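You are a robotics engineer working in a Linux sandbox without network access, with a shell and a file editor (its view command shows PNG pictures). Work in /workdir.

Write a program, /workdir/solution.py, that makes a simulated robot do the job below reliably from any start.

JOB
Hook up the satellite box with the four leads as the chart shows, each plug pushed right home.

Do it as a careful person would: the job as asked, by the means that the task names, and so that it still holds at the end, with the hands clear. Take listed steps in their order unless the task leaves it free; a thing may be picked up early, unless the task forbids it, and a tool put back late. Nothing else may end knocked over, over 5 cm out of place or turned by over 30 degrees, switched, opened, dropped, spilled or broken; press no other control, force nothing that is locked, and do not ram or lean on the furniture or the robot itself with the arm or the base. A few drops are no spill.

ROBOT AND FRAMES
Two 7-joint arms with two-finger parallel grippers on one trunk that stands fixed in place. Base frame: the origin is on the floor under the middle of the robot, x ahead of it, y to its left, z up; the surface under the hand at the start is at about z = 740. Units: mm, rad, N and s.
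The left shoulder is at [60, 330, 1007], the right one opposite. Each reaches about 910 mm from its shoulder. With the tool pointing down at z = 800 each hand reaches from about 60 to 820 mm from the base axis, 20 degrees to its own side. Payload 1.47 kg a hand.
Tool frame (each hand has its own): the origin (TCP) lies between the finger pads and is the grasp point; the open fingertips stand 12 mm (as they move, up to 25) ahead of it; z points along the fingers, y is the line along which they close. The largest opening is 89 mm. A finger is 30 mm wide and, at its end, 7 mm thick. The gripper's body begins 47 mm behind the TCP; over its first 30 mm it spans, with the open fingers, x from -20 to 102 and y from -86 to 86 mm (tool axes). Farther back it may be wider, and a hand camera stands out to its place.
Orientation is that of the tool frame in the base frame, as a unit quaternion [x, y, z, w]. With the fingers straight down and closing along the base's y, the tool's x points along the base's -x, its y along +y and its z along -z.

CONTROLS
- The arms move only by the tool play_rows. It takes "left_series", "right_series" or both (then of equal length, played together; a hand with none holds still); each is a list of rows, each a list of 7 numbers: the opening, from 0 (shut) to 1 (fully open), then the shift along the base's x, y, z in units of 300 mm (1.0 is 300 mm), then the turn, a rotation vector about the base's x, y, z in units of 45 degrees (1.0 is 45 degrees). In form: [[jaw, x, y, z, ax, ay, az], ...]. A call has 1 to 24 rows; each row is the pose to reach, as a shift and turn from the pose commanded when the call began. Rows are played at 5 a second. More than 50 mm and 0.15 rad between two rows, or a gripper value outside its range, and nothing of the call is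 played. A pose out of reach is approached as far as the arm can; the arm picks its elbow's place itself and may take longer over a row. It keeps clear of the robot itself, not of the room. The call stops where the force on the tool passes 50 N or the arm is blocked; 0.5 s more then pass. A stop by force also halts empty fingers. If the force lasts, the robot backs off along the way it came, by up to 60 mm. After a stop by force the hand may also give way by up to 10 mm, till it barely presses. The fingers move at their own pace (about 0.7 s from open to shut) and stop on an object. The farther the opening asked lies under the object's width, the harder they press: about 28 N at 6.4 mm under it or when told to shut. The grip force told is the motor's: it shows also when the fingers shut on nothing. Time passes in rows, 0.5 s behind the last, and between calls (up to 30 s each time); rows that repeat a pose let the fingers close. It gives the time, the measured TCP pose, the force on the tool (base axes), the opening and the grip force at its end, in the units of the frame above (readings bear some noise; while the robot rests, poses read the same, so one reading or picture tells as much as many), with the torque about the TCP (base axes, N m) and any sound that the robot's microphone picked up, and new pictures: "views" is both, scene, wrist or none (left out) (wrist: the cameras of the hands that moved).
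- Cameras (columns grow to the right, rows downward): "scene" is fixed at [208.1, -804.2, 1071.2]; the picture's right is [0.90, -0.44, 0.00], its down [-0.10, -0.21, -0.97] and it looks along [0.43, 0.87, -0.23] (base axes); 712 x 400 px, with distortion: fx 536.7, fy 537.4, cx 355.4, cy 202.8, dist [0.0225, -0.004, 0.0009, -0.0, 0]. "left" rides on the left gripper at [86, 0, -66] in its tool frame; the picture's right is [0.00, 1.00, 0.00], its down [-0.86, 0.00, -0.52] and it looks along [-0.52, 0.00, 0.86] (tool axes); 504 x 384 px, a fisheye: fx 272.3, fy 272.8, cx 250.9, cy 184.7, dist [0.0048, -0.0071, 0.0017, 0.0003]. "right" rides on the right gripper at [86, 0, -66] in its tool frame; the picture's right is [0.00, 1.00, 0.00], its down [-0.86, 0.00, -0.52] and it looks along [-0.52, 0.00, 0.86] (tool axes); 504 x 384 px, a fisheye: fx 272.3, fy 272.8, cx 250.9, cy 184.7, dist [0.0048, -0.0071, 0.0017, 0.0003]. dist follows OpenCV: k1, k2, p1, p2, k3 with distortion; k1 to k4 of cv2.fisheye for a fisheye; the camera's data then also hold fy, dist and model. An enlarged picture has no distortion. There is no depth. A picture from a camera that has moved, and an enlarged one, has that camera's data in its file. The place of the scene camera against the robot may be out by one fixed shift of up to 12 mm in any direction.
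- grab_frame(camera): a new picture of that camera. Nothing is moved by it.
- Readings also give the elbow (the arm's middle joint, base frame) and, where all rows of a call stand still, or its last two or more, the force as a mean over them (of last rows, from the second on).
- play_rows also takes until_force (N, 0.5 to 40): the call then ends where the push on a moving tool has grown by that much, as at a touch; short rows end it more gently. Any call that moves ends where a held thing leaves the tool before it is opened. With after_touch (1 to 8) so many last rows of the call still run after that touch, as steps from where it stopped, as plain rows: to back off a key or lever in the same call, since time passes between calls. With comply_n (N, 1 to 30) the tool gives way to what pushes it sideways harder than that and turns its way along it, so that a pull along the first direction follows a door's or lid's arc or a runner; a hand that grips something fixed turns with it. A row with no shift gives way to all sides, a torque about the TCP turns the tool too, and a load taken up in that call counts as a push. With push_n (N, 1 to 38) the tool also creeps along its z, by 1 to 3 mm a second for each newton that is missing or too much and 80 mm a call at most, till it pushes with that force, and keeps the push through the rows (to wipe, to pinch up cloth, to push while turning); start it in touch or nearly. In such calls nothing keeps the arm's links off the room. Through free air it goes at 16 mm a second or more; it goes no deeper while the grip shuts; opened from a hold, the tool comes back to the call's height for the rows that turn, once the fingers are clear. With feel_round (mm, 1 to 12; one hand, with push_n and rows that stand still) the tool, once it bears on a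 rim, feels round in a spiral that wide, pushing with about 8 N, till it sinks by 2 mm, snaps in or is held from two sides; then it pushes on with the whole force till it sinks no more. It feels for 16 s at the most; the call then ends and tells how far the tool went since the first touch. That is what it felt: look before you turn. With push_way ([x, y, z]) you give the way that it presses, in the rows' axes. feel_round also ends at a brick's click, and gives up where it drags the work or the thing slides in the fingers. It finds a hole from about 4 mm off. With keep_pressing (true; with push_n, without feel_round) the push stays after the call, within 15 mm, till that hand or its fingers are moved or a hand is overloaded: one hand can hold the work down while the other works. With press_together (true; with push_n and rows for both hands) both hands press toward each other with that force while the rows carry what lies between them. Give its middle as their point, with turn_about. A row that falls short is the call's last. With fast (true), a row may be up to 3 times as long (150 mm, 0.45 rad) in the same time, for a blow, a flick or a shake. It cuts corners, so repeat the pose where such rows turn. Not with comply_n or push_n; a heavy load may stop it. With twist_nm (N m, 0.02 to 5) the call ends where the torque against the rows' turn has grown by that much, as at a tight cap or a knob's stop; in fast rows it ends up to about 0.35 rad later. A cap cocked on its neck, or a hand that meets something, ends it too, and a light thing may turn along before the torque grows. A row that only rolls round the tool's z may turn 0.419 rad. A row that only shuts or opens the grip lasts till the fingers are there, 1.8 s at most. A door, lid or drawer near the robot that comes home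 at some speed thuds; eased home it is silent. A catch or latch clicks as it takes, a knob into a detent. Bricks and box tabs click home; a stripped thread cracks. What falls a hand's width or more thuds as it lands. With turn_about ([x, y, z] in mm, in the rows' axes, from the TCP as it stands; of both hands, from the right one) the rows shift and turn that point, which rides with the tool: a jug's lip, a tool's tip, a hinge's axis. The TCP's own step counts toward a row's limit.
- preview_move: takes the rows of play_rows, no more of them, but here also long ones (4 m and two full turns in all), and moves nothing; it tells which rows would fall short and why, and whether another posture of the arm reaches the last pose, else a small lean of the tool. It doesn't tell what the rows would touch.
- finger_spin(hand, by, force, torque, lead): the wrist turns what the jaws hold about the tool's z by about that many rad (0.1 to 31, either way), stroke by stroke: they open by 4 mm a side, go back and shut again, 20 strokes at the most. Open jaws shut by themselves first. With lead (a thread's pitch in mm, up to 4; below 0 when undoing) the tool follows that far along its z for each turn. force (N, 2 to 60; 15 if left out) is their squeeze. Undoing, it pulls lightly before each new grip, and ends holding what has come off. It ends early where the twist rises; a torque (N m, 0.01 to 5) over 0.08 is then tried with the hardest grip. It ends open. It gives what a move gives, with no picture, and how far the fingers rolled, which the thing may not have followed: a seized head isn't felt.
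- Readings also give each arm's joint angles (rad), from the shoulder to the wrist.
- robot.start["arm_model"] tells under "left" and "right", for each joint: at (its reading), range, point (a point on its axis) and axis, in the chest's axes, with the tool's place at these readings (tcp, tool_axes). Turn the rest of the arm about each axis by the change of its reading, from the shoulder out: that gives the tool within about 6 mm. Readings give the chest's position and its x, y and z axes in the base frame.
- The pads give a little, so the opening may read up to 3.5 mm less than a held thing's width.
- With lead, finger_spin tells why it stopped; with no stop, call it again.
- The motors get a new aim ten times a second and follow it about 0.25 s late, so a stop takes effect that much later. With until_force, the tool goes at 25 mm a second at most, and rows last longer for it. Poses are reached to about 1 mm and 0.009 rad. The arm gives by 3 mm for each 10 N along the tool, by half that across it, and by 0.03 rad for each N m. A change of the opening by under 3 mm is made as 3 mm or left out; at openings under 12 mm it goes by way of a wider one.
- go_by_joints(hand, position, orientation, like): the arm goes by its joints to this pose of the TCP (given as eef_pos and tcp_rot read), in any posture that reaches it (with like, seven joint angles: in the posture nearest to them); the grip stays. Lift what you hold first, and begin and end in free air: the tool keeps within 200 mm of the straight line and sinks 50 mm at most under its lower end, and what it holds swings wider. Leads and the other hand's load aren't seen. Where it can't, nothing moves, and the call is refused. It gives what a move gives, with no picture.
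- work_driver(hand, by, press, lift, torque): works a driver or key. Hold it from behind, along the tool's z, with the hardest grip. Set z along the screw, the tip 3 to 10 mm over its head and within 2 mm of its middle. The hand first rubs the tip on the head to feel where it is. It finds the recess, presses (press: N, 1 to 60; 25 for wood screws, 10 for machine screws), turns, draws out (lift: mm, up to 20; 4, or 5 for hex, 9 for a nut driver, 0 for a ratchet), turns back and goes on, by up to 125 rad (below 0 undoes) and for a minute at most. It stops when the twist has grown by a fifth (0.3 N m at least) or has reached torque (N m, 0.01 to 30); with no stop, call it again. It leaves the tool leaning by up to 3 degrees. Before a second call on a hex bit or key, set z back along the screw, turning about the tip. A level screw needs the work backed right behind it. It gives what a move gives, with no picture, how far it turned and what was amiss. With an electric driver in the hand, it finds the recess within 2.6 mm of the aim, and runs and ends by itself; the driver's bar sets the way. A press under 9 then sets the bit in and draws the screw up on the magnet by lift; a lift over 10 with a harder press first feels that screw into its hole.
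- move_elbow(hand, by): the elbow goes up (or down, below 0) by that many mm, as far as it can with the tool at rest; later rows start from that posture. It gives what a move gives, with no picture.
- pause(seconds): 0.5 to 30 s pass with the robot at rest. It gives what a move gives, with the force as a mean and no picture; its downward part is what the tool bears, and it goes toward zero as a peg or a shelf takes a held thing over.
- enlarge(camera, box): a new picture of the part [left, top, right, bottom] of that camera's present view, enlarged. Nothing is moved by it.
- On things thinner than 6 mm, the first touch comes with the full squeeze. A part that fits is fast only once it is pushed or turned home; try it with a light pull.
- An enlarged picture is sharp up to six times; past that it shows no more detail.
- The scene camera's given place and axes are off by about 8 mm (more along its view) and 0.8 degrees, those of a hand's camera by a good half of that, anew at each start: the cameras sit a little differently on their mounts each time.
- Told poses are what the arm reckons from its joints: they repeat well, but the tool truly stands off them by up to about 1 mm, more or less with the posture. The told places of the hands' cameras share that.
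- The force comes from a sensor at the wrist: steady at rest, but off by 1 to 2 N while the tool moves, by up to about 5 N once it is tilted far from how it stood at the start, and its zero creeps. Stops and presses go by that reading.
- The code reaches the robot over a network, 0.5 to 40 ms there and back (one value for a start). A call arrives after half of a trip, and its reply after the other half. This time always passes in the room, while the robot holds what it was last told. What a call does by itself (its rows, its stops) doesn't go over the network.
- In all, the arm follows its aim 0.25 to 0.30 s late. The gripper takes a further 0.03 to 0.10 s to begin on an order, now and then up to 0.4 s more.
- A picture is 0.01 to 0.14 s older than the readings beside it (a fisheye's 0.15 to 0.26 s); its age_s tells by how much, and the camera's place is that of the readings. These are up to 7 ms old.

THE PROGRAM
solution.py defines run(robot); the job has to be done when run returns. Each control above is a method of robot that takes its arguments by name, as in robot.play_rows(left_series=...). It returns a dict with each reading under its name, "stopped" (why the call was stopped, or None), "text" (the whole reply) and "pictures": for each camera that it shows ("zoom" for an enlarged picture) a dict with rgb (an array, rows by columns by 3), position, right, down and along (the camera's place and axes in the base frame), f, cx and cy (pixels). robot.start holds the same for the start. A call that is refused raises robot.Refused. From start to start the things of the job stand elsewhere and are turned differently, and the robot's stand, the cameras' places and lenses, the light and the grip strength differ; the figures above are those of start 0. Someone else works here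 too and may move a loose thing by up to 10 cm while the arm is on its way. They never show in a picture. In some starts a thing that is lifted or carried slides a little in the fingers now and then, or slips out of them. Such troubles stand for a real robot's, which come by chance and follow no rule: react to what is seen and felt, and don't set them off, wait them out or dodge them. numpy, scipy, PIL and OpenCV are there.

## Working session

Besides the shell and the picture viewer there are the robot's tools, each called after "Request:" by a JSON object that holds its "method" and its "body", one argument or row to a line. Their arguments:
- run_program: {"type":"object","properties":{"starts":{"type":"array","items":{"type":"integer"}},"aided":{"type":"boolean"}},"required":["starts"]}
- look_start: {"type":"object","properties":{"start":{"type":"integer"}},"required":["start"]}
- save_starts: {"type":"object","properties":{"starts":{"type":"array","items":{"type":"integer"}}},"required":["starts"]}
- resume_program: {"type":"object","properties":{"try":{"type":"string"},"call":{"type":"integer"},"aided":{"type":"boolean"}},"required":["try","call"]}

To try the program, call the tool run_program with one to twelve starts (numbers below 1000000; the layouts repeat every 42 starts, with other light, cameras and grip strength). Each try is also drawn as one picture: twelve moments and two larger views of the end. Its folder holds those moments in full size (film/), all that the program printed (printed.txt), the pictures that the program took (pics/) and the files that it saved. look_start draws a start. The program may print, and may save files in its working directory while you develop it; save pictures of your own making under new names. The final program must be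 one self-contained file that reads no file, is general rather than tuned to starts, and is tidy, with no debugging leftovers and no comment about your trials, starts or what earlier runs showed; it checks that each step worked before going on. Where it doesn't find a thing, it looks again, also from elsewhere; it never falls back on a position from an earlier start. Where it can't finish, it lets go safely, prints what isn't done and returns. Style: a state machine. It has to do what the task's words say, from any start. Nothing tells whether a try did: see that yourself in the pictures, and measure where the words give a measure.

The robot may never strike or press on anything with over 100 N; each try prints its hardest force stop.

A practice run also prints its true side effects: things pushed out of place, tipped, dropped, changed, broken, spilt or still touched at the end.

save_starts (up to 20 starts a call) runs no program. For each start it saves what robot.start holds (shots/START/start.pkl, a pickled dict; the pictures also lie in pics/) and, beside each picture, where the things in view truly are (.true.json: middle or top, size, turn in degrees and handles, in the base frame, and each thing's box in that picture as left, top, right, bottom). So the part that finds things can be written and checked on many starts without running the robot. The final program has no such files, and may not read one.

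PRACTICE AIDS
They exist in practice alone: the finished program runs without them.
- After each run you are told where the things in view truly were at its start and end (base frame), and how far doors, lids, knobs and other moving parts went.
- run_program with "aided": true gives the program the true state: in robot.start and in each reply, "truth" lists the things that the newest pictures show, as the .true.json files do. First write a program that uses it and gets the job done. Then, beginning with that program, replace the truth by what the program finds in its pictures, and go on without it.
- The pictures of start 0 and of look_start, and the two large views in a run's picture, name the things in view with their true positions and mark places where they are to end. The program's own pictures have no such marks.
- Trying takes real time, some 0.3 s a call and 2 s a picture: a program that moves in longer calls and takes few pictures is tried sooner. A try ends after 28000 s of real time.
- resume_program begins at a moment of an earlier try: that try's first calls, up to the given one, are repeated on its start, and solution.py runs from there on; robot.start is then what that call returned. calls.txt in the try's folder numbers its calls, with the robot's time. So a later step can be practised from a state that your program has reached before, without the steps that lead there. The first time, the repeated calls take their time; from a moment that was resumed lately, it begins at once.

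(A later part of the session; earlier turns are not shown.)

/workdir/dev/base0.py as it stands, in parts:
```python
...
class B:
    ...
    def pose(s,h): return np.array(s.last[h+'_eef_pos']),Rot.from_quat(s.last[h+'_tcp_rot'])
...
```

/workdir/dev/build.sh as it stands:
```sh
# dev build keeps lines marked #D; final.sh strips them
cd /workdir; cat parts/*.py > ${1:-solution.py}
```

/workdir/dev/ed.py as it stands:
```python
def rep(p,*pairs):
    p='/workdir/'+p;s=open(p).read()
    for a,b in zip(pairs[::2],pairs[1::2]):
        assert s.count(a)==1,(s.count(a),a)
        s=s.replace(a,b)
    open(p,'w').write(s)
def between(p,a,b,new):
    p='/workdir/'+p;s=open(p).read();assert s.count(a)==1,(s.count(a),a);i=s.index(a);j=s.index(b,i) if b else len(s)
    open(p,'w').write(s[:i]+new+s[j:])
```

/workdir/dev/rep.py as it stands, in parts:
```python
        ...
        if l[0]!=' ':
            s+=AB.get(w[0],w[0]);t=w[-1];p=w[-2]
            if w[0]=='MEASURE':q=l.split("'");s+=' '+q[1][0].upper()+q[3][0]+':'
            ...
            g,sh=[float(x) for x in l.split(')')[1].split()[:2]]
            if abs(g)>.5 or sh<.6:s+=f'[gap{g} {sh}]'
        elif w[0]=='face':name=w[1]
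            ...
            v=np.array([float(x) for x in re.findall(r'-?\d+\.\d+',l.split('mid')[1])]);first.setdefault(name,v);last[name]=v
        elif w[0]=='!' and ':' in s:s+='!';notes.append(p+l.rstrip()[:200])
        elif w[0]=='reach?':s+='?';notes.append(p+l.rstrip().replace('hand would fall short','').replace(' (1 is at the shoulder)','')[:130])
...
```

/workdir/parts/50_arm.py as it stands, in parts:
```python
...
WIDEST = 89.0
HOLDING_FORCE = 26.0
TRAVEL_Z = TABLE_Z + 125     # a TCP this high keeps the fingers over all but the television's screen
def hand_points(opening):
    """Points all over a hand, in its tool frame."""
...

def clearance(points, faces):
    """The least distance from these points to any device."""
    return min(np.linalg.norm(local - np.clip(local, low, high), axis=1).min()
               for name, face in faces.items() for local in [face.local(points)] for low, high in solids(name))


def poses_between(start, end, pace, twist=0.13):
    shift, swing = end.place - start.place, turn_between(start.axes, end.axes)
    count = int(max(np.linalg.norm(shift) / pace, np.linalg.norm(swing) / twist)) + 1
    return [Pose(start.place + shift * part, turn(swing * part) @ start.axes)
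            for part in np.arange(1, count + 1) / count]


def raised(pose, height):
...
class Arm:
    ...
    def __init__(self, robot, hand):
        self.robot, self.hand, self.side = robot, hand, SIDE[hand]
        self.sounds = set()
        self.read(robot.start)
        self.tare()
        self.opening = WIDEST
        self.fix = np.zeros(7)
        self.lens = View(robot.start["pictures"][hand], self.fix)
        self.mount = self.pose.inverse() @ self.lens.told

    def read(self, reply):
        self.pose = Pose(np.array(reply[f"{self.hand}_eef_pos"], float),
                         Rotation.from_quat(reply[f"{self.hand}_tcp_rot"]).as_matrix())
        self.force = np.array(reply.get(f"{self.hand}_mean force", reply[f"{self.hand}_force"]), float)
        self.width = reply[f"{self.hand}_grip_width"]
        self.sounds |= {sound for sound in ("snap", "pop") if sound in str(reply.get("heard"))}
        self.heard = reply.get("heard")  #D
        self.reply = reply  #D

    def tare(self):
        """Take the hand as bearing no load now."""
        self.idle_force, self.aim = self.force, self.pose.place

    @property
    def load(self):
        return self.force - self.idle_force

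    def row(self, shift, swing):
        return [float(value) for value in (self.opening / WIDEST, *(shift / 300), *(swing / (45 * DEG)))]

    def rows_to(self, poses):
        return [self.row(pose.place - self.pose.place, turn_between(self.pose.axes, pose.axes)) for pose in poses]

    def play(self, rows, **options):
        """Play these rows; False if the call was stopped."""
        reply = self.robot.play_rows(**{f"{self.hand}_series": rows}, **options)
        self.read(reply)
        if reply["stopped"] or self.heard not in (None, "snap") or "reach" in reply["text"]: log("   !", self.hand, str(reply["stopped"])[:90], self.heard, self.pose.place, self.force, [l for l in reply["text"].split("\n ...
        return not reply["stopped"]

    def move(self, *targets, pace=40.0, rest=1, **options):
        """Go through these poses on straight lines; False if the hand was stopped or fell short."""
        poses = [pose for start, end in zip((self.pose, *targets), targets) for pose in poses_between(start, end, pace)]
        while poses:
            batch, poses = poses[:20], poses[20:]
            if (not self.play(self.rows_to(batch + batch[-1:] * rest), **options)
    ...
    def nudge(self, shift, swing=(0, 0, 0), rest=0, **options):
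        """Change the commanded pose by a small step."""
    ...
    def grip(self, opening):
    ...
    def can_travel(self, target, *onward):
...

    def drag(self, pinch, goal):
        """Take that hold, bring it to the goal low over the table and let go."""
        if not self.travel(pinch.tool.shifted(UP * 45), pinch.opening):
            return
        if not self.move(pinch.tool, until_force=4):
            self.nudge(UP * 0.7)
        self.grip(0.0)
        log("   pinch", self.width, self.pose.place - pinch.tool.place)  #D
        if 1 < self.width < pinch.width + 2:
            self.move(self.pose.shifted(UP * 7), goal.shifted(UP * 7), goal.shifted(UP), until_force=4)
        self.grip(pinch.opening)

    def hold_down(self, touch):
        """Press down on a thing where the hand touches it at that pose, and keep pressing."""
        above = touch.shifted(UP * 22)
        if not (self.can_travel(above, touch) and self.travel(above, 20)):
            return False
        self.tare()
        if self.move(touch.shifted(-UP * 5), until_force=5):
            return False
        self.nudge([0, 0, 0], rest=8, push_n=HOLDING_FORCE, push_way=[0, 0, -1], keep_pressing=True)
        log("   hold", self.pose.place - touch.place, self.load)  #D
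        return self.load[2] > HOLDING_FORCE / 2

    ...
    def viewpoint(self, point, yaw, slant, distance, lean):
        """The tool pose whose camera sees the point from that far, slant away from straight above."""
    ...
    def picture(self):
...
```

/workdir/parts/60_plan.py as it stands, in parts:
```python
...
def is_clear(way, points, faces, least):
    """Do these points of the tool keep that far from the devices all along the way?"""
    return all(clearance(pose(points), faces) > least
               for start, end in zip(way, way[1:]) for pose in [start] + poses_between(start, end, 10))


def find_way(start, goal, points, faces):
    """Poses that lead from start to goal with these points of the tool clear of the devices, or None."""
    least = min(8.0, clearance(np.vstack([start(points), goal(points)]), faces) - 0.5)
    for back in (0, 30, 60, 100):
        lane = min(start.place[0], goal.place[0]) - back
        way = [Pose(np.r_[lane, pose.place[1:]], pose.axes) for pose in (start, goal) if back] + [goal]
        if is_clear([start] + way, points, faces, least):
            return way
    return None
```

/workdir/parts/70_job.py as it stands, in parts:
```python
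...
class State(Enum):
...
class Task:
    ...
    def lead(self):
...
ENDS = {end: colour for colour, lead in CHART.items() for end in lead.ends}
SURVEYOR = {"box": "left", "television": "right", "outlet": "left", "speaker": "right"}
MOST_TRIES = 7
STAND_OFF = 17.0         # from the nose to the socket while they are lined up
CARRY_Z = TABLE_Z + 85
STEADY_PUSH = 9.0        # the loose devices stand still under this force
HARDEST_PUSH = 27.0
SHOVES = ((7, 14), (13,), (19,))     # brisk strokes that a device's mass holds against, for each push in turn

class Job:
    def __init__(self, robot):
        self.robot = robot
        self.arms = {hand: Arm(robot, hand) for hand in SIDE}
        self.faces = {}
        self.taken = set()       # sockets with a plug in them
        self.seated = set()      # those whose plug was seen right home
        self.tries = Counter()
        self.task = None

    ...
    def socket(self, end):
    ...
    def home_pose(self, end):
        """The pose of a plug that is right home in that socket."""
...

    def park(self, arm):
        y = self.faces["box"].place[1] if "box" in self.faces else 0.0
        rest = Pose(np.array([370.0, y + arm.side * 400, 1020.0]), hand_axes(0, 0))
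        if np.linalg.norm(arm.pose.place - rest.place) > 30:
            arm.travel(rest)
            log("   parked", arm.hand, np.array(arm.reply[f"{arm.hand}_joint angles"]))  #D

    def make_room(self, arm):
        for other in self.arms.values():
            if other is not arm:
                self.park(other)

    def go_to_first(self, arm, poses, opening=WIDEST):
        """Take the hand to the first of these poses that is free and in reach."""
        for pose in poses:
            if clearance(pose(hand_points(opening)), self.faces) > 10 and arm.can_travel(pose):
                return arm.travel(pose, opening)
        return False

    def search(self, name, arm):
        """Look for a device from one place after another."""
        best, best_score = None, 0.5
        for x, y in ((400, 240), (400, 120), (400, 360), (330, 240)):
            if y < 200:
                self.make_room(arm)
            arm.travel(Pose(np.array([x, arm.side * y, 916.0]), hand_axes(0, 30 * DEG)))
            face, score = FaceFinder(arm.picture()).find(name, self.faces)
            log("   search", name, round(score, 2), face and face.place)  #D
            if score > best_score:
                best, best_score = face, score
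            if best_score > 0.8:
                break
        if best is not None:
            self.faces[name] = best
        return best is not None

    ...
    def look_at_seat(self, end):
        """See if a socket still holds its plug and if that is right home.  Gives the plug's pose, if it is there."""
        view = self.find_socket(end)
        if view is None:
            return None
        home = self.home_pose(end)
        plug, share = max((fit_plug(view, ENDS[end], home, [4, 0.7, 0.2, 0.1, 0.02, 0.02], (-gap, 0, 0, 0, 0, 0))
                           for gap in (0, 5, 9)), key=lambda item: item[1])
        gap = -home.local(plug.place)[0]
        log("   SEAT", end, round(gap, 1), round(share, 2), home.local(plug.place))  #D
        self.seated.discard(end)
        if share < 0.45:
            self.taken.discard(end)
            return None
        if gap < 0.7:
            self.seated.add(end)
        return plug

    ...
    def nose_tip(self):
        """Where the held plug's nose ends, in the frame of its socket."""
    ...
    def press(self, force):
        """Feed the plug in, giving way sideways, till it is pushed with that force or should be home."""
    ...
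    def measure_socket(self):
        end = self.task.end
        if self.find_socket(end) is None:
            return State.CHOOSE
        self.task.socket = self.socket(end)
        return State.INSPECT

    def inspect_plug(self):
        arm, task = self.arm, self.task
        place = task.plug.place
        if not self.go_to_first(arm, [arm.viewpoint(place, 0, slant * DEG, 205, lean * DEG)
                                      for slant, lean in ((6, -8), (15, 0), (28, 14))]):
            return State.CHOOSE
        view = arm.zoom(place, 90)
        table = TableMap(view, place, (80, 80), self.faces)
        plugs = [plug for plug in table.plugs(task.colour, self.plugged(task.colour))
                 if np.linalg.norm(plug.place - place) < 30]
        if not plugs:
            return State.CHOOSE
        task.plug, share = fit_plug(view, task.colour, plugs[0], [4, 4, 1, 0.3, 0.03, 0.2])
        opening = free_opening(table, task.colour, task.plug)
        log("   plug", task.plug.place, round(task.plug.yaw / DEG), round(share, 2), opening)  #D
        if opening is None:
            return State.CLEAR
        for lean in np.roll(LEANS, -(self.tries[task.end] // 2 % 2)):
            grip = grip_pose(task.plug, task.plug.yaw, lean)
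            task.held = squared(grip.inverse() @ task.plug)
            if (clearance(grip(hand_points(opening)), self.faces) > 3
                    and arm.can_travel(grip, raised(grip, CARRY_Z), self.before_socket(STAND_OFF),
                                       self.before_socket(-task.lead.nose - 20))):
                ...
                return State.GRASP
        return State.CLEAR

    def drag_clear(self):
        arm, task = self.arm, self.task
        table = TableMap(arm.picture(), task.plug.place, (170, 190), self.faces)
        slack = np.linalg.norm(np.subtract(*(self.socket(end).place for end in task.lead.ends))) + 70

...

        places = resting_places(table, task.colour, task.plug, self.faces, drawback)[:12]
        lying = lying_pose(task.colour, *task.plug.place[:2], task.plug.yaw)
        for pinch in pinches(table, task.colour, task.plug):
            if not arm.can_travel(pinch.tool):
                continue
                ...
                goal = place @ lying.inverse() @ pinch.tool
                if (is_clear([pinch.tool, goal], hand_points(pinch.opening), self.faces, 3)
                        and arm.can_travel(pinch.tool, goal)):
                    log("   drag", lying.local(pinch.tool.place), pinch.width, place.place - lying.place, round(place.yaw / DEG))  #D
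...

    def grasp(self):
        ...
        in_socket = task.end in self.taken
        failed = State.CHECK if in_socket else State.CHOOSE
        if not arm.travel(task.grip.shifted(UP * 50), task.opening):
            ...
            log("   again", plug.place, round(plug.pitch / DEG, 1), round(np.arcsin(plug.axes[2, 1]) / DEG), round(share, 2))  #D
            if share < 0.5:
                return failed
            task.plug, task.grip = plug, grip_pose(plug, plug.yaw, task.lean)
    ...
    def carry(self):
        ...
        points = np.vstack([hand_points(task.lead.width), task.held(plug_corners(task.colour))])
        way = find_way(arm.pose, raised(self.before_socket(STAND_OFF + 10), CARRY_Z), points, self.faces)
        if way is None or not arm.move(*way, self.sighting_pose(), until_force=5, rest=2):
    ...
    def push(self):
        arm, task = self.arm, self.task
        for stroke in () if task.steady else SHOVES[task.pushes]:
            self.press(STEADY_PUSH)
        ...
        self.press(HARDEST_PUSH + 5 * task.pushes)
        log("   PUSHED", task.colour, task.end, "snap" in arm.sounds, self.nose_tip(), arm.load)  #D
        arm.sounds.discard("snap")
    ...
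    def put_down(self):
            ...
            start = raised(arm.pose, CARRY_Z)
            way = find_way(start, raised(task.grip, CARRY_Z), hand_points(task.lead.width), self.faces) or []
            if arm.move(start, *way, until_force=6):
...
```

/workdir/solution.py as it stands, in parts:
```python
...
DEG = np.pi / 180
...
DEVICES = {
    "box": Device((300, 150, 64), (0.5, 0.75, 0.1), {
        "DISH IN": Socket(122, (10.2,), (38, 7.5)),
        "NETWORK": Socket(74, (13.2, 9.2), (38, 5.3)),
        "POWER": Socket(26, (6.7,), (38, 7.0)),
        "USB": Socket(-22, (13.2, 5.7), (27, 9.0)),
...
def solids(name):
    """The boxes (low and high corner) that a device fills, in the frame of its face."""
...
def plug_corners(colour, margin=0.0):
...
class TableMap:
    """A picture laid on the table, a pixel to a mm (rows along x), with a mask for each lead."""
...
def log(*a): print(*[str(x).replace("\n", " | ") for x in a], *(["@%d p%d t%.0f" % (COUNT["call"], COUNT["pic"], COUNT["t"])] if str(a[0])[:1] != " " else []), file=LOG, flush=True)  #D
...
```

```bash
cd /workdir; python3 dev/rep.py 020 -v
```

```text
020_start3 t760 Yb:igcae!!Hp[NOSNAP][gap5.0 0.91]gwae!Hp* Wb:igcae!Hp* Wo:.* Yt:.>* Gb:igcae!Hp*!!! Rb:igcae!Hp* Ro:.* Gs:.>>* V[gap0.6 0.97]????[search] F  slid b10 s14 t1 
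      p21   ! left stopped in row 1 (left hand): the force on the tool changed by as much as was asked; the c None [716.9  95.3 835.5] [-0.2  0.7  0.9] []
      p21   ! left stopped in row 9 (left hand): the force on the tool passed its limit at 80 N (the readings None [723.3  84.8 833.9] [-3.2  3.0 19.1] []
      p23   ! left stopped in row 1 (left hand): the force on the tool changed by as much as was asked; the c None [718.2  96.5 835.7] [-0.2  0.1  0.7] []
      p31   ! right stopped in row 1 (right hand): the force on the tool changed by as much as was asked; the  None [743.7 -51.4 835.3] [0.1 0.0 0.8] []
      p57   ! left stopped in row 1 (left hand): the force on the tool changed by as much as was asked; the c None [713.0 147.0 835.6] [-0.7  0.3  0.5] []
      p57   ! right stopped in row 4 (left hand): the held thing left the tool; the commanded pose is now the  None [637.5 -66.2 801.4] [-0.4  0.5  0.0] []
      p57   ! right stopped in row 5 (left hand): the held thing left the tool; the commanded pose is now the  None [631.3 -67.4 830.6] [-0.4  0.5  0.0] []
      p57   ! left stopped in row 2 (left hand): the held thing left the tool; the commanded pose is now the  None [713.5 147.0 839.2] [-0.4  0.5 -0.2] []
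020_start4 t737 Wo:igc~aep* Wb:igcae!Hp!* Yt:.>>*[gap0.7 0.92] Rb:igcae!Hp* Ro:.* Gs:.>>*[gap0.6 0.92] Yb:i?gcae!Hp* Gb:igcae!Hp!!!* V[gap0.6 0.94][gap0.7 0.92][gap0.7 0.91]gp>[NOSNAP] V[gap0.6 0.97] F  slid b6 s16 t22 
      p20   held 1.0 [ 0.1 -0.3 -0.5] [ 0.0 -4.8  0.1]
      p30   ! right stopped in row 1 (right hand): the force on the tool changed by as much as was asked; the  None [759.3 -23.7 835.1] [-0.4 -0.6  1.8] []
      p30   ! left stopped in row 3 (right hand): the held thing left the tool; the commanded pose is now the None [647.8 175.2 798.9] [-8.0  1.1  1.6] []
      p47   ! right stopped in row 1 (right hand): the force on the tool changed by as much as was asked; the  None [757.1 -81.0 835.0] [ 0.2 -0.5  0.8] []
      p66   reach? [674.2  -0.6 871.5] right : row 2, 3 (row 2: the arm is stretched; short by 8.0 mm and 0.035 rad; no clear posture reach
      p70   ! left stopped in row 1 (left hand): the force on the tool changed by as much as was asked; the c None [765.3 127.2 835.1] [-0.3  0.5  1.3] []
      p77   ! left stopped in row 1 (left hand): the force on the tool changed by as much as was asked; the c None [768.4 179.0 835.3] [-1.0  0.3  0.2] []
      p77   ! right stopped in row 2 (left hand): the held thing left the tool; the commanded pose is now the  None [651.6 -15.2 799.3] [-3.2 -2.3  1.6] []
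020_start9 t750 Yt:.>* Yb:igcae!Hp!!* Wo:i?gcaep* Wb:ig! Gb:igcae!Hp!![NOSNAP][gap1.6 0.9]g!Hp* Gs:.>* Ro:.* Wb:igcae!Hp*!! Rb:ig! Rb:ig! Rb:ig! Rb:ig! Rb:ig! Rb:ig! Rb:ig! F  slid b9 s4 t1 Not done: the red lead is not in the box's POWER socket.
      p30   ! left stopped in row 1 (left hand): the force on the tool changed by as much as was asked; the c None [605.8 183.0 835.2] [-1.7 -0.2  1.6] []
      p30   ! right stopped in row 1 (left hand): the held thing left the tool; the commanded pose is now the  None [488.2 -12.4 800.8] [-0.8  0.8 -2.0] []
      p30   ! right stopped in row 2 (left hand): the held thing left the tool; the commanded pose is now the  None [487.7 -12.5 800.8] [-0.6  0.7 -1.5] []
      p35   reach? [526.6 362.8 799.5] left : row 3 (row 3: the arm would meet the robot's body; short by 5.0 mm and 0.0 rad; another postu
      p44   ! left None None [362.2 132.1 800.4] [-0.3 -1.2  0.0] ["left hand out of reach, approached as far as the arm can: row 1 (row 1: the arm would meet the robot's body; short by 14.0 mm and 0.017 rad)"
      p52   ! left stopped in row 1 (left hand): the force on the tool changed by as much as was asked; the c None [606.9 234.2 835.0] [-0.4 -1.4  1.4] []
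      p52   ! right stopped in row 3 (left hand): the held thing left the tool; the commanded pose is now the  None [492.1  35.6 801.6] [-7.6 -1.3  2.4] []
      p52   ! right stopped in row 3 (left hand): the held thing left the tool; the commanded pose is now the  None [492.2  35.6 801.7] [-3.3 -0.0  0.6] []
020_start17 t790 Yb:igcae!Hp!!* Wb:igcae!Hp!* Wo:.*[gap-0.6 0.94] Yt:.>>*[gap1.2 0.92]gp>[NOSNAP] Gb:igcae!Hp!*[gap3.1 0.9]g!Hp![NOSNAP] Rb:igcae!Hp* Ro:.* Gs:.>* V[gap0.7 0.97] F!  slid b7 s2 t22 
      p21   ! left stopped in row 1 (left hand): the force on the tool changed by as much as was asked; the c None [745.0  91.4 835.1] [ 0.1 -0.2  1.1] []
      p21   ! right stopped in row 3 (left hand): the held thing left the tool; the commanded pose is now the  None [ 642.9 -112.0  801.8] [-8.9 -0.1  0.1] []
      p21   ! right stopped in row 2 (left hand): the held thing left the tool; the commanded pose is now the  None [ 643.2 -112.0  801.7] [-3.0 -0.3  0.1] []
      p29   ! right stopped in row 1 (right hand): the force on the tool changed by as much as was asked; the  None [756.1 -58.0 835.2] [-0.6  0.2  0.4] []
      p29   ! left stopped in row 3 (right hand): the held thing left the tool; the commanded pose is now the None [627.9 128.5 800.7] [-7.9  0.8  3.1] []
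      p56   ! left stopped in row 1 (left hand): the force on the tool changed by as much as was asked; the c None [743.4 142.6 835.0] [ 0.1 -0.1  1.9] []
      p56   ! right stopped in row 3 (left hand): the held thing left the tool; the commanded pose is now the  snap [648.3 -62.7 800.3] [-18.5  -2.1   0.7] []
      p57   ! left stopped in row 1 (left hand): the force on the tool changed by as much as was asked; the c None [744.2 141.5 835.1] [0.1 0.3 1.9] []
```

```bash
cd /workdir; grep -h "hold" runs/020_*/log.txt | head -20; awk '/^MEASURE \(.red., \(.box/{f=1} f{print; n++} n>12{exit}' runs/020_start9/log.txt | cut -c1-200; grep "^    \[(" runs/020_start9/log.txt | cut -c1-330 | head -9; tail -5 runs/020_start17/log.txt | cut -c1-300; grep -h parked runs/020_start3/log.txt; grep -h "reach?" runs/020_start3/log.txt | cut -c1-200
```

```text
   hold [ 4.5 -3.0  0.9] [-2.9  3.0 18.6]
   hold [ 6.0  4.3 -2.4] [-3.5 -1.9 18.7]
   hold [ 4.4 -2.7  1.6] [-3.0  3.2 17.5]
   hold [ 4.9 -3.2  0.8] [-2.5  2.4 18.4]
   hold [4.6 2.6 0.0] [-3.8 -3.0 19.1]
   hold [  6.4 -10.3   6.5] [-3.3  2.8 19.2]
   hold [ 4.0 -1.9  1.9] [-3.9  3.8 17.9]
   hold [4.5 2.2 1.5] [-4.3 -3.9 17.3]
   hold [ 4.5 -3.0  1.5] [-3.8  2.7 19.4]
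   hold [4.4 2.6 0.9] [-3.4 -3.2 18.7]
   hold [5.6 2.8 0.1] [-3.0 -2.4 18.7]
   hold [5.4 1.7 0.9] [-3.9 -2.9 17.2]
   hold [ 4.8 -2.9  0.2] [-2.7  2.4 18.7]
   hold [ 4.7 -2.3  0.6] [-2.7  2.7 18.9]
   hold [ 2.4 -1.8 -0.3] [-3.8  1.1 20.7]
   hold [ 2.3 -0.1  0.1] [-4.0  1.4 21.2]
   hold [1.7 0.2 0.0] [-5.0  1.2 19.6]
   hold [5.1 2.6 1.6] [-4.4 -3.8 18.4]
MEASURE ('red', ('box', 'POWER')) @506 p77 t661
   face box 0.87 1.0
   socket [530.0 129.9 775.8] 2.2 moved [-0.4  0.3  0.5] mid [605.9 106.7 775.8]
INSPECT ('red', ('box', 'POWER')) @509 p78 t664
   plug [500.3 251.7 746.7] 21 0.91 27
GRASP ('red', ('box', 'POWER')) @513 p79 t666
   again [500.3 251.7 749.1] -11.8 0 0.89
   ! left stopped in row 2 (left hand): the force on the tool changed by as much as was asked; the c None [490.6 247.5 807.9] [ 0.1 -1.0 -0.3] []
CHOOSE ('red', ('box', 'POWER')) @516 p80 t670
    [('r', 'b', 501.0, 251.0, 20, 6.0)]
MEASURE ('red', ('box', 'POWER')) @520 p81 t674
   face box 0.87 1.0
   socket [529.8 129.6 775.7] 2.2 moved [-0.1 -0.3 -0.0] mid [605.7 106.4 775.6]
    [('y', 'b', 430.0, -112.0, 20, 0.0), ('y', 't', 489.0, -261.0, 20, -0.5), ('g', 'b', 453.0, 66.0, -20, 2.0), ('g', 's', 319.0, -260.0, -25, 8.5), ('r', 'o', 406.0, 426.0, 5, 2.5), ('r', 'b', 413.0, 135.0, 0, 2.0), ('w', 'o', 394.0, 256.0, -10, 0.5), ('w', 'b', 365.0, 97.0, -15, 10.0)]
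    [('y', 'b', 453.0, -43.0, -20, 0.0), ('g', 'b', 453.0, 65.0, -20, 2.0), ('g', 's', 319.0, -260.0, -25, 2.5), ('r', 'o', 406.0, 426.0, 5, 2.5), ('r', 'b', 413.0, 135.0, 0, 2.0), ('w', 'o', 394.0, 256.0, -10, 0.5), ('w', 'b', 365.0, 97.0, -15, 10.0)]
    [('g', 'b', 453.0, 65.0, -20, 2.0), ('g', 's', 320.0, -260.0, -25, 2.5), ('r', 'o', 406.0, 426.0, 5, 2.5), ('r', 'b', 413.0, 135.0, 0, 8.0), ('w', 'o', 395.0, 256.0, -10, 0.5), ('w', 'b', 365.0, 97.0, -15, 9.0)]
    [('r', 'o', 407.0, 426.0, 5, 2.5), ('r', 'b', 439.0, 151.0, -15, 8.0), ('w', 'b', 365.0, 116.0, -80, -1.0), ('g', 'b', 453.0, 66.0, -20, 2.0), ('g', 's', 319.0, -259.0, -25, 2.5)]
    [('r', 'o', 406.0, 426.0, 5, 2.5), ('r', 'b', 439.0, 151.0, -15, 8.0), ('w', 'b', 365.0, 116.0, -80, 3.0), ('g', 'b', 453.0, 65.0, -20, 2.0), ('g', 's', 319.0, -260.0, -25, 2.5)]
    [('g', 's', 319.0, -259.0, -25, 2.5), ('r', 'o', 406.0, 426.0, 5, 2.5), ('r', 'b', 439.0, 151.0, -15, 8.0), ('w', 'b', 365.0, 116.0, -80, 3.0)]
    [('r', 'o', 407.0, 426.0, 5, 2.5), ('r', 'b', 439.0, 151.0, -15, 8.0), ('w', 'b', 365.0, 116.0, -80, 3.0)]
    [('r', 'b', 439.0, 151.0, -10, 8.0), ('w', 'b', 365.0, 116.0, -80, 3.0)]
    [('r', 'b', 501.0, 251.0, 25, 2.0)]
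   socket [ 709.9 -420.3  775.8] -14.8 moved [-0.2 -0.1 -0.0] mid [ 777.6 -438.2  775.8]
   SEAT ('speaker', 'INPUT') 0.0 0.94 [-0.0  0.1 -0.0]
FINISH ('green', ('speaker', 'INPUT')) @616 p90 t790
   ! right None None [ 691.2 -412.4  870.5] [-0.3  0.4  0.5] ['right hand out of reach, approached as far as the arm can: row 1 (row 1: joint 1, 7 at its end (1 is at the shoulder); short by 39.0 mm and 0.052 rad)']
   parked right [-3.1 -0.5  2.9  1.7  0.1  0.7 -3.1]
   parked right [ 0.7 -0.8 -0.7  2.4 -0.5  1.4 -2.9]
   parked left [ 0.5 -0.7 -0.5  2.4 -0.3  1.4 -3.1]
   parked left [ 0.7 -0.7 -0.7  2.4 -0.4  1.4 -2.9]
   parked left [ 0.9 -0.9 -0.8  2.4 -0.6  1.5 -2.8]
   parked left [ 0.9 -0.9 -0.8  2.4 -0.6  1.5 -2.8]
   parked right [ 0.4 -0.6 -0.5  2.4 -0.3  1.4 -3.1]
   parked right [ 0.4 -0.6 -0.5  2.4 -0.3  1.3 -3.1]
   parked right [ 0.5 -0.7 -0.6  2.4 -0.4  1.4 -3.0]
   parked left [ 0.5 -0.7 -0.6  2.4 -0.3  1.4 -3.1]
   parked left [ 0.7 -0.7 -0.7  2.4 -0.5  1.4 -2.9]
   parked left [ 0.9 -0.9 -0.8  2.3 -0.6  1.5 -2.8]
   parked right [ 0.4 -0.6 -0.5  2.4 -0.3  1.3 -3.1]
   parked right [ 0.9 -0.9 -0.8  2.4 -0.6  1.5 -2.8]
   parked right [ 0.9 -0.9 -0.8  2.4 -0.6  1.5 -2.8]
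   parked left [-2.3  0.9  2.4  2.4 -0.6  1.5 -2.8]
   parked right [-2.3  0.8  2.4  2.4 -0.5  1.5 -2.8]
   parked left [-2.2  1.0  2.3  2.3 -0.6  1.6 -2.7]
   parked right [-2.3  0.8  2.4  2.4 -0.5  1.5 -2.8]
   reach? [ 677.2 -427.6  870.0] right hand would fall short: row 2, 3 (row 2: joint 1, 3, 7 at its end (1 is at the shoulder); short by 116.0 mm and 0.087 rad; another posture of the arm reaches the 
   reach? [ 677.0 -429.8  870.0] right hand would fall short: row 2, 3 (row 2: joint 3, 7 at its end (1 is at the shoulder); short by 185.0 mm and 0.07 rad; another posture of the arm reaches the last
   reach? [ 661.2 -425.9  865.2] right hand would fall short: row 2, 3 (row 2: joint 1, 3, 7 at its end (1 is at the shoulder); short by 104.0 mm and 0.105 rad; another posture of the arm reaches the 
   reach? [ 660.9 -429.8  865.2] right hand would fall short: row 2, 3 (row 2: joint 3, 7 at its end (1 is at the shoulder); short by 163.0 mm and 0.105 rad; another posture of the arm reaches the las
```

View /workdir/runs/020_start9/film.png

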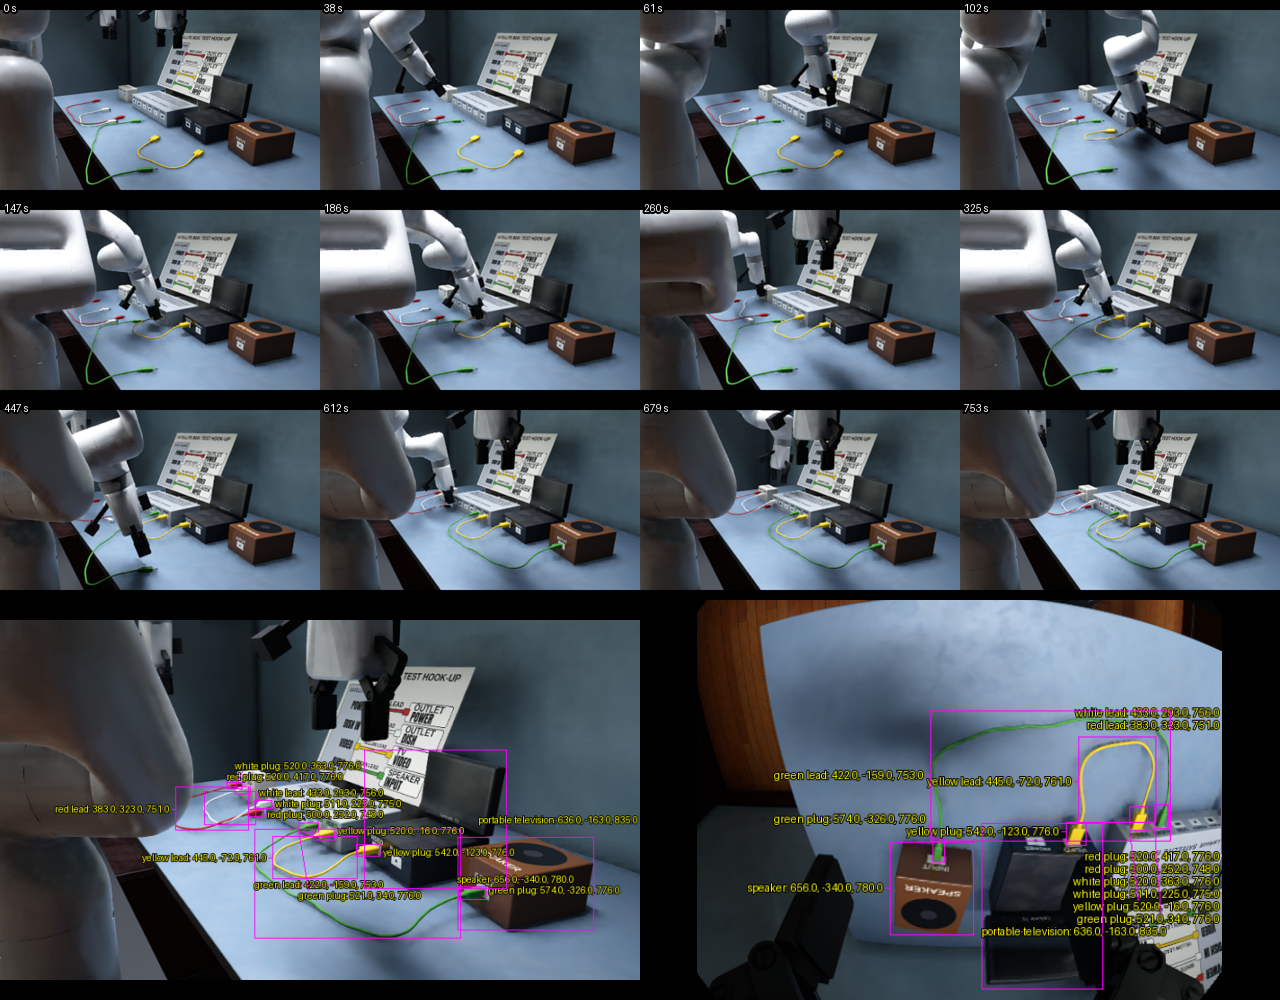

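```bash
cd /workdir; python3 dev/prof.py 020 box | sed 's/([-0-9]*,[-0-9]*)//g' | cut -c1-330;  python3 dev/prof.py 020 television | sed 's/([-0-9]*,[-0-9]*)//g' | cut -c1-330; python3 dev/prof.py 020 speaker | sed 's/([-0-9]*,[-0-9]*)//g' | cut -c1-330;python3 dev/prof.py 020 outlet | sed 's/([-0-9]*,[-0-9]*)//g' | cut -c1-330
```

```text
17 yellow box True 0.3:-0 0.7:1 1.5:4 1.9:5 2.1:6 2.8:8 2.9:8 2.9:5 2.9:8 3.7:10 3.9:2 3.8:6 3.8:8 3.8:7 3.8:10 3.8:10 3.8:8 4.1:2 4.0:4 4.0:10 4.1:10 4.1:8 4.1:12 4.1:12 4.2:11 4.6:15 4.6:12 4.5:17 7.9:16 9.0:14 9.1:18 11.6:19
17 white box True 0.4:1 0.9:1 1.8:3 2.2:5 2.2:6 2.2:9 2.5:8 3.9:8 4.3:10 4.6:4 4.7:9 4.6:1 4.7:4 4.7:10 4.8:10 4.8:8 5.0:12 6.0:13 7.9:13 9.0:14 9.1:20 10.9:19
17 green box True 2.6:0 3.5:2 3.9:3 4.2:6 5.2:8 8.0:6 8.5:9 8.6:8 8.7:11 9.0:4 8.9:9 9.0:6 9.0:11 9.0:11 9.1:10 9.2:13 9.3:16 10.0:19 10.4:22 10.4:21 13.8:18 15.7:18
17 green box False 10.9:0 10.9:4 10.9:4 10.9:9 10.9:6 10.9:11 11.0:10 11.0:16 11.0:13 11.1:18 12.3:19 13.8:19 14.0:25 14.0:22 17.1:19
17 red box True 0.8:0 1.3:2 1.9:4 2.3:5 3.0:6 3.7:9 3.7:8 4.0:10 4.1:3 4.2:6 4.2:6 4.3:10 4.2:10 4.3:9 4.3:12 4.9:15 5.0:14 5.2:16 7.7:17 9.5:16 9.8:20 9.9:24 11.3:23
3 yellow box False 0.2:0 0.8:2 1.7:4 2.0:5 2.6:7 2.6:10 2.6:10 2.6:10 2.6:7 2.7:9 3.6:0 4.4:2 5.7:5 6.1:8 6.1:8 7.1:10 7.1:9 7.6:13 7.6:13 7.6:11 9.0:13 11.0:12
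3 yellow box True -0.3:0 1.0:1 1.4:3 1.9:5 2.3:6 2.9:9 3.1:10 3.1:9 2.3:5 2.6:7 2.9:9 3.1:12 3.0:11 3.1:14 4.1:13 4.5:14 5.1:17 5.2:20 10.7:13
3 white box True 0.0:1 1.0:3 1.3:5 1.4:7 1.6:8 1.9:10 2.0:11 2.0:11 2.6:7 3.0:9 3.2:1 3.2:6 3.2:8 3.2:8 3.3:7 3.3:9 4.0:12 4.4:13 7.1:12 8.2:12 8.6:15 8.6:21 8.7:19 11.8:17
3 green box True 3.6:1 4.4:2 6.7:3 8.6:4 9.4:6 10.4:8 12.2:8 14.3:7 14.8:11 15.0:4 15.0:9 15.0:8 15.0:13 15.0:12 15.0:12 15.0:8 14.9:14 14.8:18 14.7:19 14.8:18 14.8:22 16.9:21
3 red box True 1.2:1 1.7:2 2.6:3 3.1:5 4.1:6 4.5:8 4.8:10 4.8:10 4.9:8 5.5:11 5.8:2 5.8:8 5.8:7 6.0:11 7.3:13 7.3:13 7.4:10 7.5:13 9.8:13 10.1:16 10.1:19 10.1:24 10.1:23 10.1:26 13.0:23
4 white box True 0.8:1 1.6:3 2.3:4 2.6:6 2.9:9 3.0:8 4.5:9 4.8:11 4.9:4 4.9:8 5.0:6 5.0:9 4.9:10 5.0:9 5.1:13 5.0:12 5.7:15 8.1:12 9.8:13 9.7:17 12.2:18
4 red box True 1.1:1 1.6:2 2.2:4 2.8:6 3.6:7 4.0:8 4.0:9 4.0:8 4.0:9 4.9:13 5.1:3 5.1:8 5.1:7 5.0:10 5.1:9 5.2:14 5.2:14 5.3:14 5.9:16 9.0:12 9.6:17 9.7:19 9.7:25 11.6:24
4 yellow box True 0.8:1 1.6:2 2.1:4 2.4:5 2.6:6 3.0:8 3.0:9 3.0:7 4.0:8 4.5:10 4.9:3 4.9:8 4.9:7 4.9:10 4.9:9 4.9:13 4.9:13 5.0:12 7.6:12 9.5:10 9.5:15 9.5:18 11.9:18
4 green box True 2.5:0 3.1:1 4.1:3 5.2:5 7.7:3 9.0:6 9.8:8 10.5:10 10.5:10 10.6:9 13.3:8 14.4:9 14.5:3 14.5:3 14.5:0 14.5:2 14.5:5 14.5:8 14.4:10 14.4:7 14.4:13 14.4:11 14.4:15 14.4:18 14.7:18 14.7:21 14.7:22 17.2:20
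9 yellow box True 0.7:0 1.4:2 1.8:4 2.6:6 3.0:8 3.2:10 2.5:4 2.1:0 2.0:5 2.1:4 2.4:6 3.1:8 3.1:6 3.2:7 3.2:10 3.3:12 3.3:12 3.3:9 3.4:12 4.5:14 5.1:16 5.1:18 9.3:16 10.1:16 10.1:21 13.7:16
9 green box False 1.6:0 1.9:2 2.4:4 2.7:5 3.3:7 3.3:6 3.7:8 6.0:7 6.8:8 7.3:10 7.2:9 7.7:13 7.7:3 7.7:7 7.7:-2 7.8:3 7.7:3 7.6:9 7.6:8 7.6:7 7.7:10 7.7:11 7.7:10 7.7:11 8.1:15 8.7:19 8.7:16 8.8:20 11.7:18 11.8:21 16.0:17
9 green box True 12.4:0 12.4:2 12.4:6 12.4:6 12.4:9 12.4:9 12.5:8 12.5:10 12.5:14 12.6:14 12.5:13 12.6:16 12.7:19 15.3:19 17.6:20
9 white box True 0.8:0 1.7:2 2.6:4 3.0:6 3.6:7 4.0:8 4.4:10 4.4:11 4.8:4 4.9:8 4.8:6 4.9:12 4.9:12 4.9:11 5.5:15 8.0:13 9.4:13 9.4:19 11.5:17
17 yellow television True -0.2:0 0.8:2 1.1:4 1.9:6 1.8:4 2.0:7 2.3:9 2.4:9 2.4:8 2.4:10 6.2:18 6.2:17 22.7:12 22.8:11 22.8:11 22.8:10
17 yellow television False 7.8:-0 7.8:4 7.8:3 7.7:4 7.7:8 7.8:7 7.9:10 7.8:11 7.8:11 7.9:10 19.5:13
3 yellow television True 0.3:-0 1.3:1 1.6:2 2.2:4 2.8:6 3.1:9 3.1:8 3.2:10 4.1:9 9.8:12 9.8:10 9.8:15 9.7:14 10.6:18
4 yellow television True -0.1:0 1.2:1 1.9:3 2.4:5 3.0:6 3.0:6 3.3:8 3.3:9 3.3:5 3.2:8 4.1:10 8.2:17 8.1:16 24.0:11
4 yellow television False 8.3:0 8.2:4 8.3:10 8.3:7 8.3:12 8.3:11 8.3:10 20.2:13
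9 yellow television True 0.3:0 1.2:1 1.5:3 2.5:5 2.7:7 2.9:5 3.3:8 3.3:8 4.5:10 11.1:12
17 green speaker True 2.6:0 3.2:2 4.6:3 6.6:3 7.6:3 8.4:6 9.5:8 11.5:9 15.5:16 15.5:16 15.7:16
3 green speaker True 2.7:2 3.9:4 4.4:5 4.7:7 7.6:6 8.1:9 11.8:18 11.8:16 11.8:16 11.9:15 28.5:10
4 green speaker True 2.0:0 2.7:3 3.2:4 3.9:6 4.4:7 7.1:6 7.9:10 7.9:7 8.2:12 8.3:12 8.2:12 14.1:15 30.0:10
9 green speaker True 0.9:0 1.0:4 3.2:4 3.2:3 3.6:4 3.7:4 6.6:3 7.7:6 8.0:8 8.0:8 8.0:7 8.8:10 13.7:16 13.8:16 14.9:16 17.6:13
17 white outlet True -0.2:0 1.3:1 1.7:3 2.3:5 2.4:7 2.5:10 2.5:10 2.8:9 2.9:12 3.0:14 3.0:14 4.1:10 4.4:13 5.4:16 9.2:13 9.4:15 9.4:19 9.4:24 9.4:29
17 red outlet True 0.7:-0 1.6:1 2.5:3 3.5:4 3.9:6 4.3:8 4.7:10 4.7:10 4.7:9 5.4:12 7.6:13 8.9:12 10.1:15 10.1:20 10.1:24 10.2:28
3 white outlet True 1.0:1 1.7:2 2.5:5 3.5:5 3.9:6 4.5:8 5.3:10 8.1:9 8.1:7 9.1:9 9.1:14 9.1:15 9.0:14 9.0:18 9.0:18 9.1:21 9.0:25 8.9:28
3 red outlet True 1.2:0 1.8:2 2.4:4 2.8:5 3.2:6 3.9:8 4.3:10 4.3:9 5.0:12 5.8:15 5.8:15 6.2:17 9.2:15 10.4:17 10.3:19 10.3:24 10.3:28
4 white outlet True 0.2:0 0.9:2 1.3:3 1.8:7 2.2:10 2.2:10 2.2:7 2.6:10 2.6:12 2.7:11 4.1:12 4.6:14 5.3:17 9.2:13 9.2:18 9.2:22 9.1:26 9.1:33
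4 red outlet True 0.9:0 1.8:2 2.4:4 4.0:5 4.5:8 4.5:7 5.3:9 7.1:10 9.3:10 9.7:14 9.7:14 9.9:20 9.9:22 9.8:26 9.8:32
9 white outlet True 1.1:0 2.1:2 2.8:2 3.0:5 4.7:5 5.5:8 7.3:7 9.8:7 10.1:11 10.1:16 10.0:21 10.0:26 10.0:25 9.8:29
9 red outlet True 1.4:0 1.9:1 3.1:3 4.2:4 4.6:6 5.4:8 7.5:9 7.5:9 7.5:9 7.5:6 8.1:9 10.4:10 10.4:14 10.4:20 10.4:19 10.4:22 10.3:23 10.4:23 10.4:28
```

```bash
cd /workdir
cd dev; python3 - <<'E'
from ed import *
between('parts/50_arm.py','def clearance(','def poses_between','''def clearance(points, obstacles):
    """The least distance from these points to any of the boxes (frame, low corner, high corner)."""
    return min(np.linalg.norm(local - np.clip(local, low, high), axis=1).min()
               for frame, low, high in obstacles for local in [frame.local(points)])


''')
between('parts/50_arm.py','        self.nudge([0, 0, 0], rest=8, push_n','        log("   hold"','''        for _ in range(8):
            if self.load[2] < HOLDING_FORCE - 3:
                self.nudge((HOLDING_FORCE - self.load[2]) * np.array([-0.08, 0, -0.15]), rest=2)
                log("    down", self.pose.place - touch.place, self.load)  #D
''')
rep('parts/50_arm.py','HOLDING_FORCE = 26.0','HOLDING_FORCE = 33.0',', and keep pressing.','.','''        return not reply["stopped"]
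''','''        if reply["stopped"]:
            self.aim = self.pose.place
        return not reply["stopped"]
''','''        self.width = reply[''','''        self.joints = list(reply[f"{self.hand}_joint angles"])
        self.width = reply[''','''        self.reply = reply  #D
''','','''        self.opening = WIDEST
        self.fix''','''        self.opening = WIDEST
        self.easy_joints = self.joints
        self.fix''','''    def drag(self''','''    @property
    def twisted(self):
        """Has the shoulder wound round toward the end of its range?"""
        return abs(self.joints[0] - self.easy_joints[0]) > 2.2

    def untwist(self):
        try:
            self.read(self.robot.go_by_joints(hand=self.hand, position=self.pose.place.tolist(), like=self.easy_joints,
                                              orientation=Rotation.from_matrix(self.pose.axes).as_quat().tolist()))
            log("   untwist", np.array(self.joints), self.pose.place)  #D
        except self.robot.Refused:
            log("   untwist", traceback.format_exc()[-300:])  #D
            pass

    def drag(self''')
s=open('/workdir/parts/60_plan.py').read().replace('faces','obstacles').replace('from the devices','from the obstacles').replace('of the devices','of the obstacles');open('/workdir/parts/60_plan.py','w').write(s)
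rep('parts/70_job.py','''np.array(arm.reply[f"{arm.hand}_joint angles"]))  #D
''','''np.array(arm.joints))  #D
        if arm.twisted and np.linalg.norm(arm.pose.place - rest.place) < 30:
            arm.untwist()
''','if other is not arm:','if other is not arm or arm.twisted:',
'clearance(pose(hand_points(opening)), self.faces) > 10','clearance(pose(hand_points(opening)), self.obstacles()) > 10',
'clearance(grip(hand_points(opening)), self.faces) > 3','is_clear([raised(grip, CARRY_Z), grip], hand_points(opening), self.obstacles(), 3)',
'task.plug, self.faces, drawback','task.plug, self.obstacles(), drawback',
'''            if not arm.can_travel(pinch.tool):''','''            hand = hand_points(pinch.opening)
            if not (is_clear([raised(pinch.tool, CARRY_Z), pinch.tool], hand, self.obstacles(), 3)
                    and arm.can_travel(pinch.tool)):''','''                if (is_clear([pinch.tool, goal], hand_points(pinch.opening), self.faces, 3)
''','''                if (is_clear([pinch.tool, goal, raised(goal, CARRY_Z)], hand, self.obstacles(), 3)
''','CARRY_Z), points, self.faces)','CARRY_Z), points, self.obstacles())','hand_points(task.lead.width), self.faces)','hand_points(task.lead.width), self.obstacles())',
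'''    def park(self''','''    def obstacles(self):
        """The devices and the plugs that stick in them, as boxes."""
        boxes = [(face, low, high) for name, face in self.faces.items() for low, high in solids(name)]
        for end in self.taken:
            corners = plug_corners(ENDS[end], 2)
            boxes.append((self.home_pose(end), corners.min(axis=0), corners.max(axis=0)))
        return boxes

    def leeway(self, name):
        """How much farther that device may slide."""
        middle = [DEVICES[name].size[1] / 2, 0, 0]
        return MOST_SLIDE - np.linalg.norm(self.faces[name](middle) - self.found_at[name](middle))

    def park(self''','''        self.faces = {}
''','''        self.faces = {}          # where each device is
        self.found_at = {}       # and where it stood before its first plug
''','''        self.task.socket = self.socket(end)
''','''        self.found_at.setdefault(end[0], self.faces[end[0]])
        self.task.socket = self.socket(end)
''','''MOST_TRIES = 7
''','''MOST_TRIES = 8
MOST_SLIDE = 42.0        # of a loose device, from all pushes together
''','((7, 14), (13,), (19,))','((9, 13), (12,), (17,))',
'''        if gap < 0.7:''','''        if gap < (0.8 if self.leeway(end[0]) > 15 else 1.5):''',
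'''    def inspect_plug(self):
        arm, task = self.arm, self.task
        place = task.plug.place
        if not self.go_to_first(arm, [arm.viewpoint(place, 0, slant * DEG, 205, lean * DEG)
                                      for slant, lean in ((6, -8), (15, 0), (28, 14))]):
''','''    def inspect_plug(self):
        arm, task = self.arm, self.task
        place = task.plug.place
        if not self.hover(place):
''','''    def search(self''','''    def hover(self, place):
        """Take the working hand to where it looks down on that place."""
        return self.go_to_first(self.arm, [self.arm.viewpoint(place, 0, slant * DEG, 205, lean * DEG)
                                           for slant, lean in ((6, -8), (15, 0), (28, 14))])

    def search(self''','''        table = TableMap(arm.picture(), task.plug.place, (170''','''        if not self.hover(task.plug.place):
            return State.CHOOSE
        table = TableMap(arm.picture(), task.plug.place, (170''','''State.CHECK if in_socket else State.CHOOSE''','State.CHECK if in_socket else State.CLEAR','''            if share < 0.5:
                return failed''','''            if share < 0.5:
                return State.CHOOSE''')
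between('parts/70_job.py','        for stroke in () if task.steady','        log("   PUSHED", task.colour, task.end, "snap"','''        name, firm = task.end[0], HARDEST_PUSH + 5 * task.pushes
        leeway = self.leeway(name)
        for stroke in () if DEVICES[name].screwed_down else SHOVES[task.pushes]:
            self.press(firm if task.steady else STEADY_PUSH)
            stroke = min(stroke, leeway + task.lead.nose - 4 - self.nose_tip()[0])
            if "snap" not in arm.sounds and stroke > 0 and np.linalg.norm(arm.load) < HARDEST_PUSH:
                log("    shove", stroke)  #D
                arm.nudge(task.socket.axes[:, 0] * stroke, rest=3, fast=True)
        self.press(firm)
''')
rep('dev/rep.py',"elif w[0]=='!' and ':' in s:","elif w[0]=='untwist':s+='U' if 'Refused' not in l else '[Urefused]'\n        elif w[0]=='!' and ':' in s and not(st=='BRACE' and 'as was asked' in l):","t=w[-1];","st=w[0];t=w[-1];","abs(g)>.5","not -.8<g<.7")
E
cd ..; sh dev/build.sh; python3 -m pyflakes solution.py 2>&1 | head
```

```text
python3.13: No module named pyflakes
```

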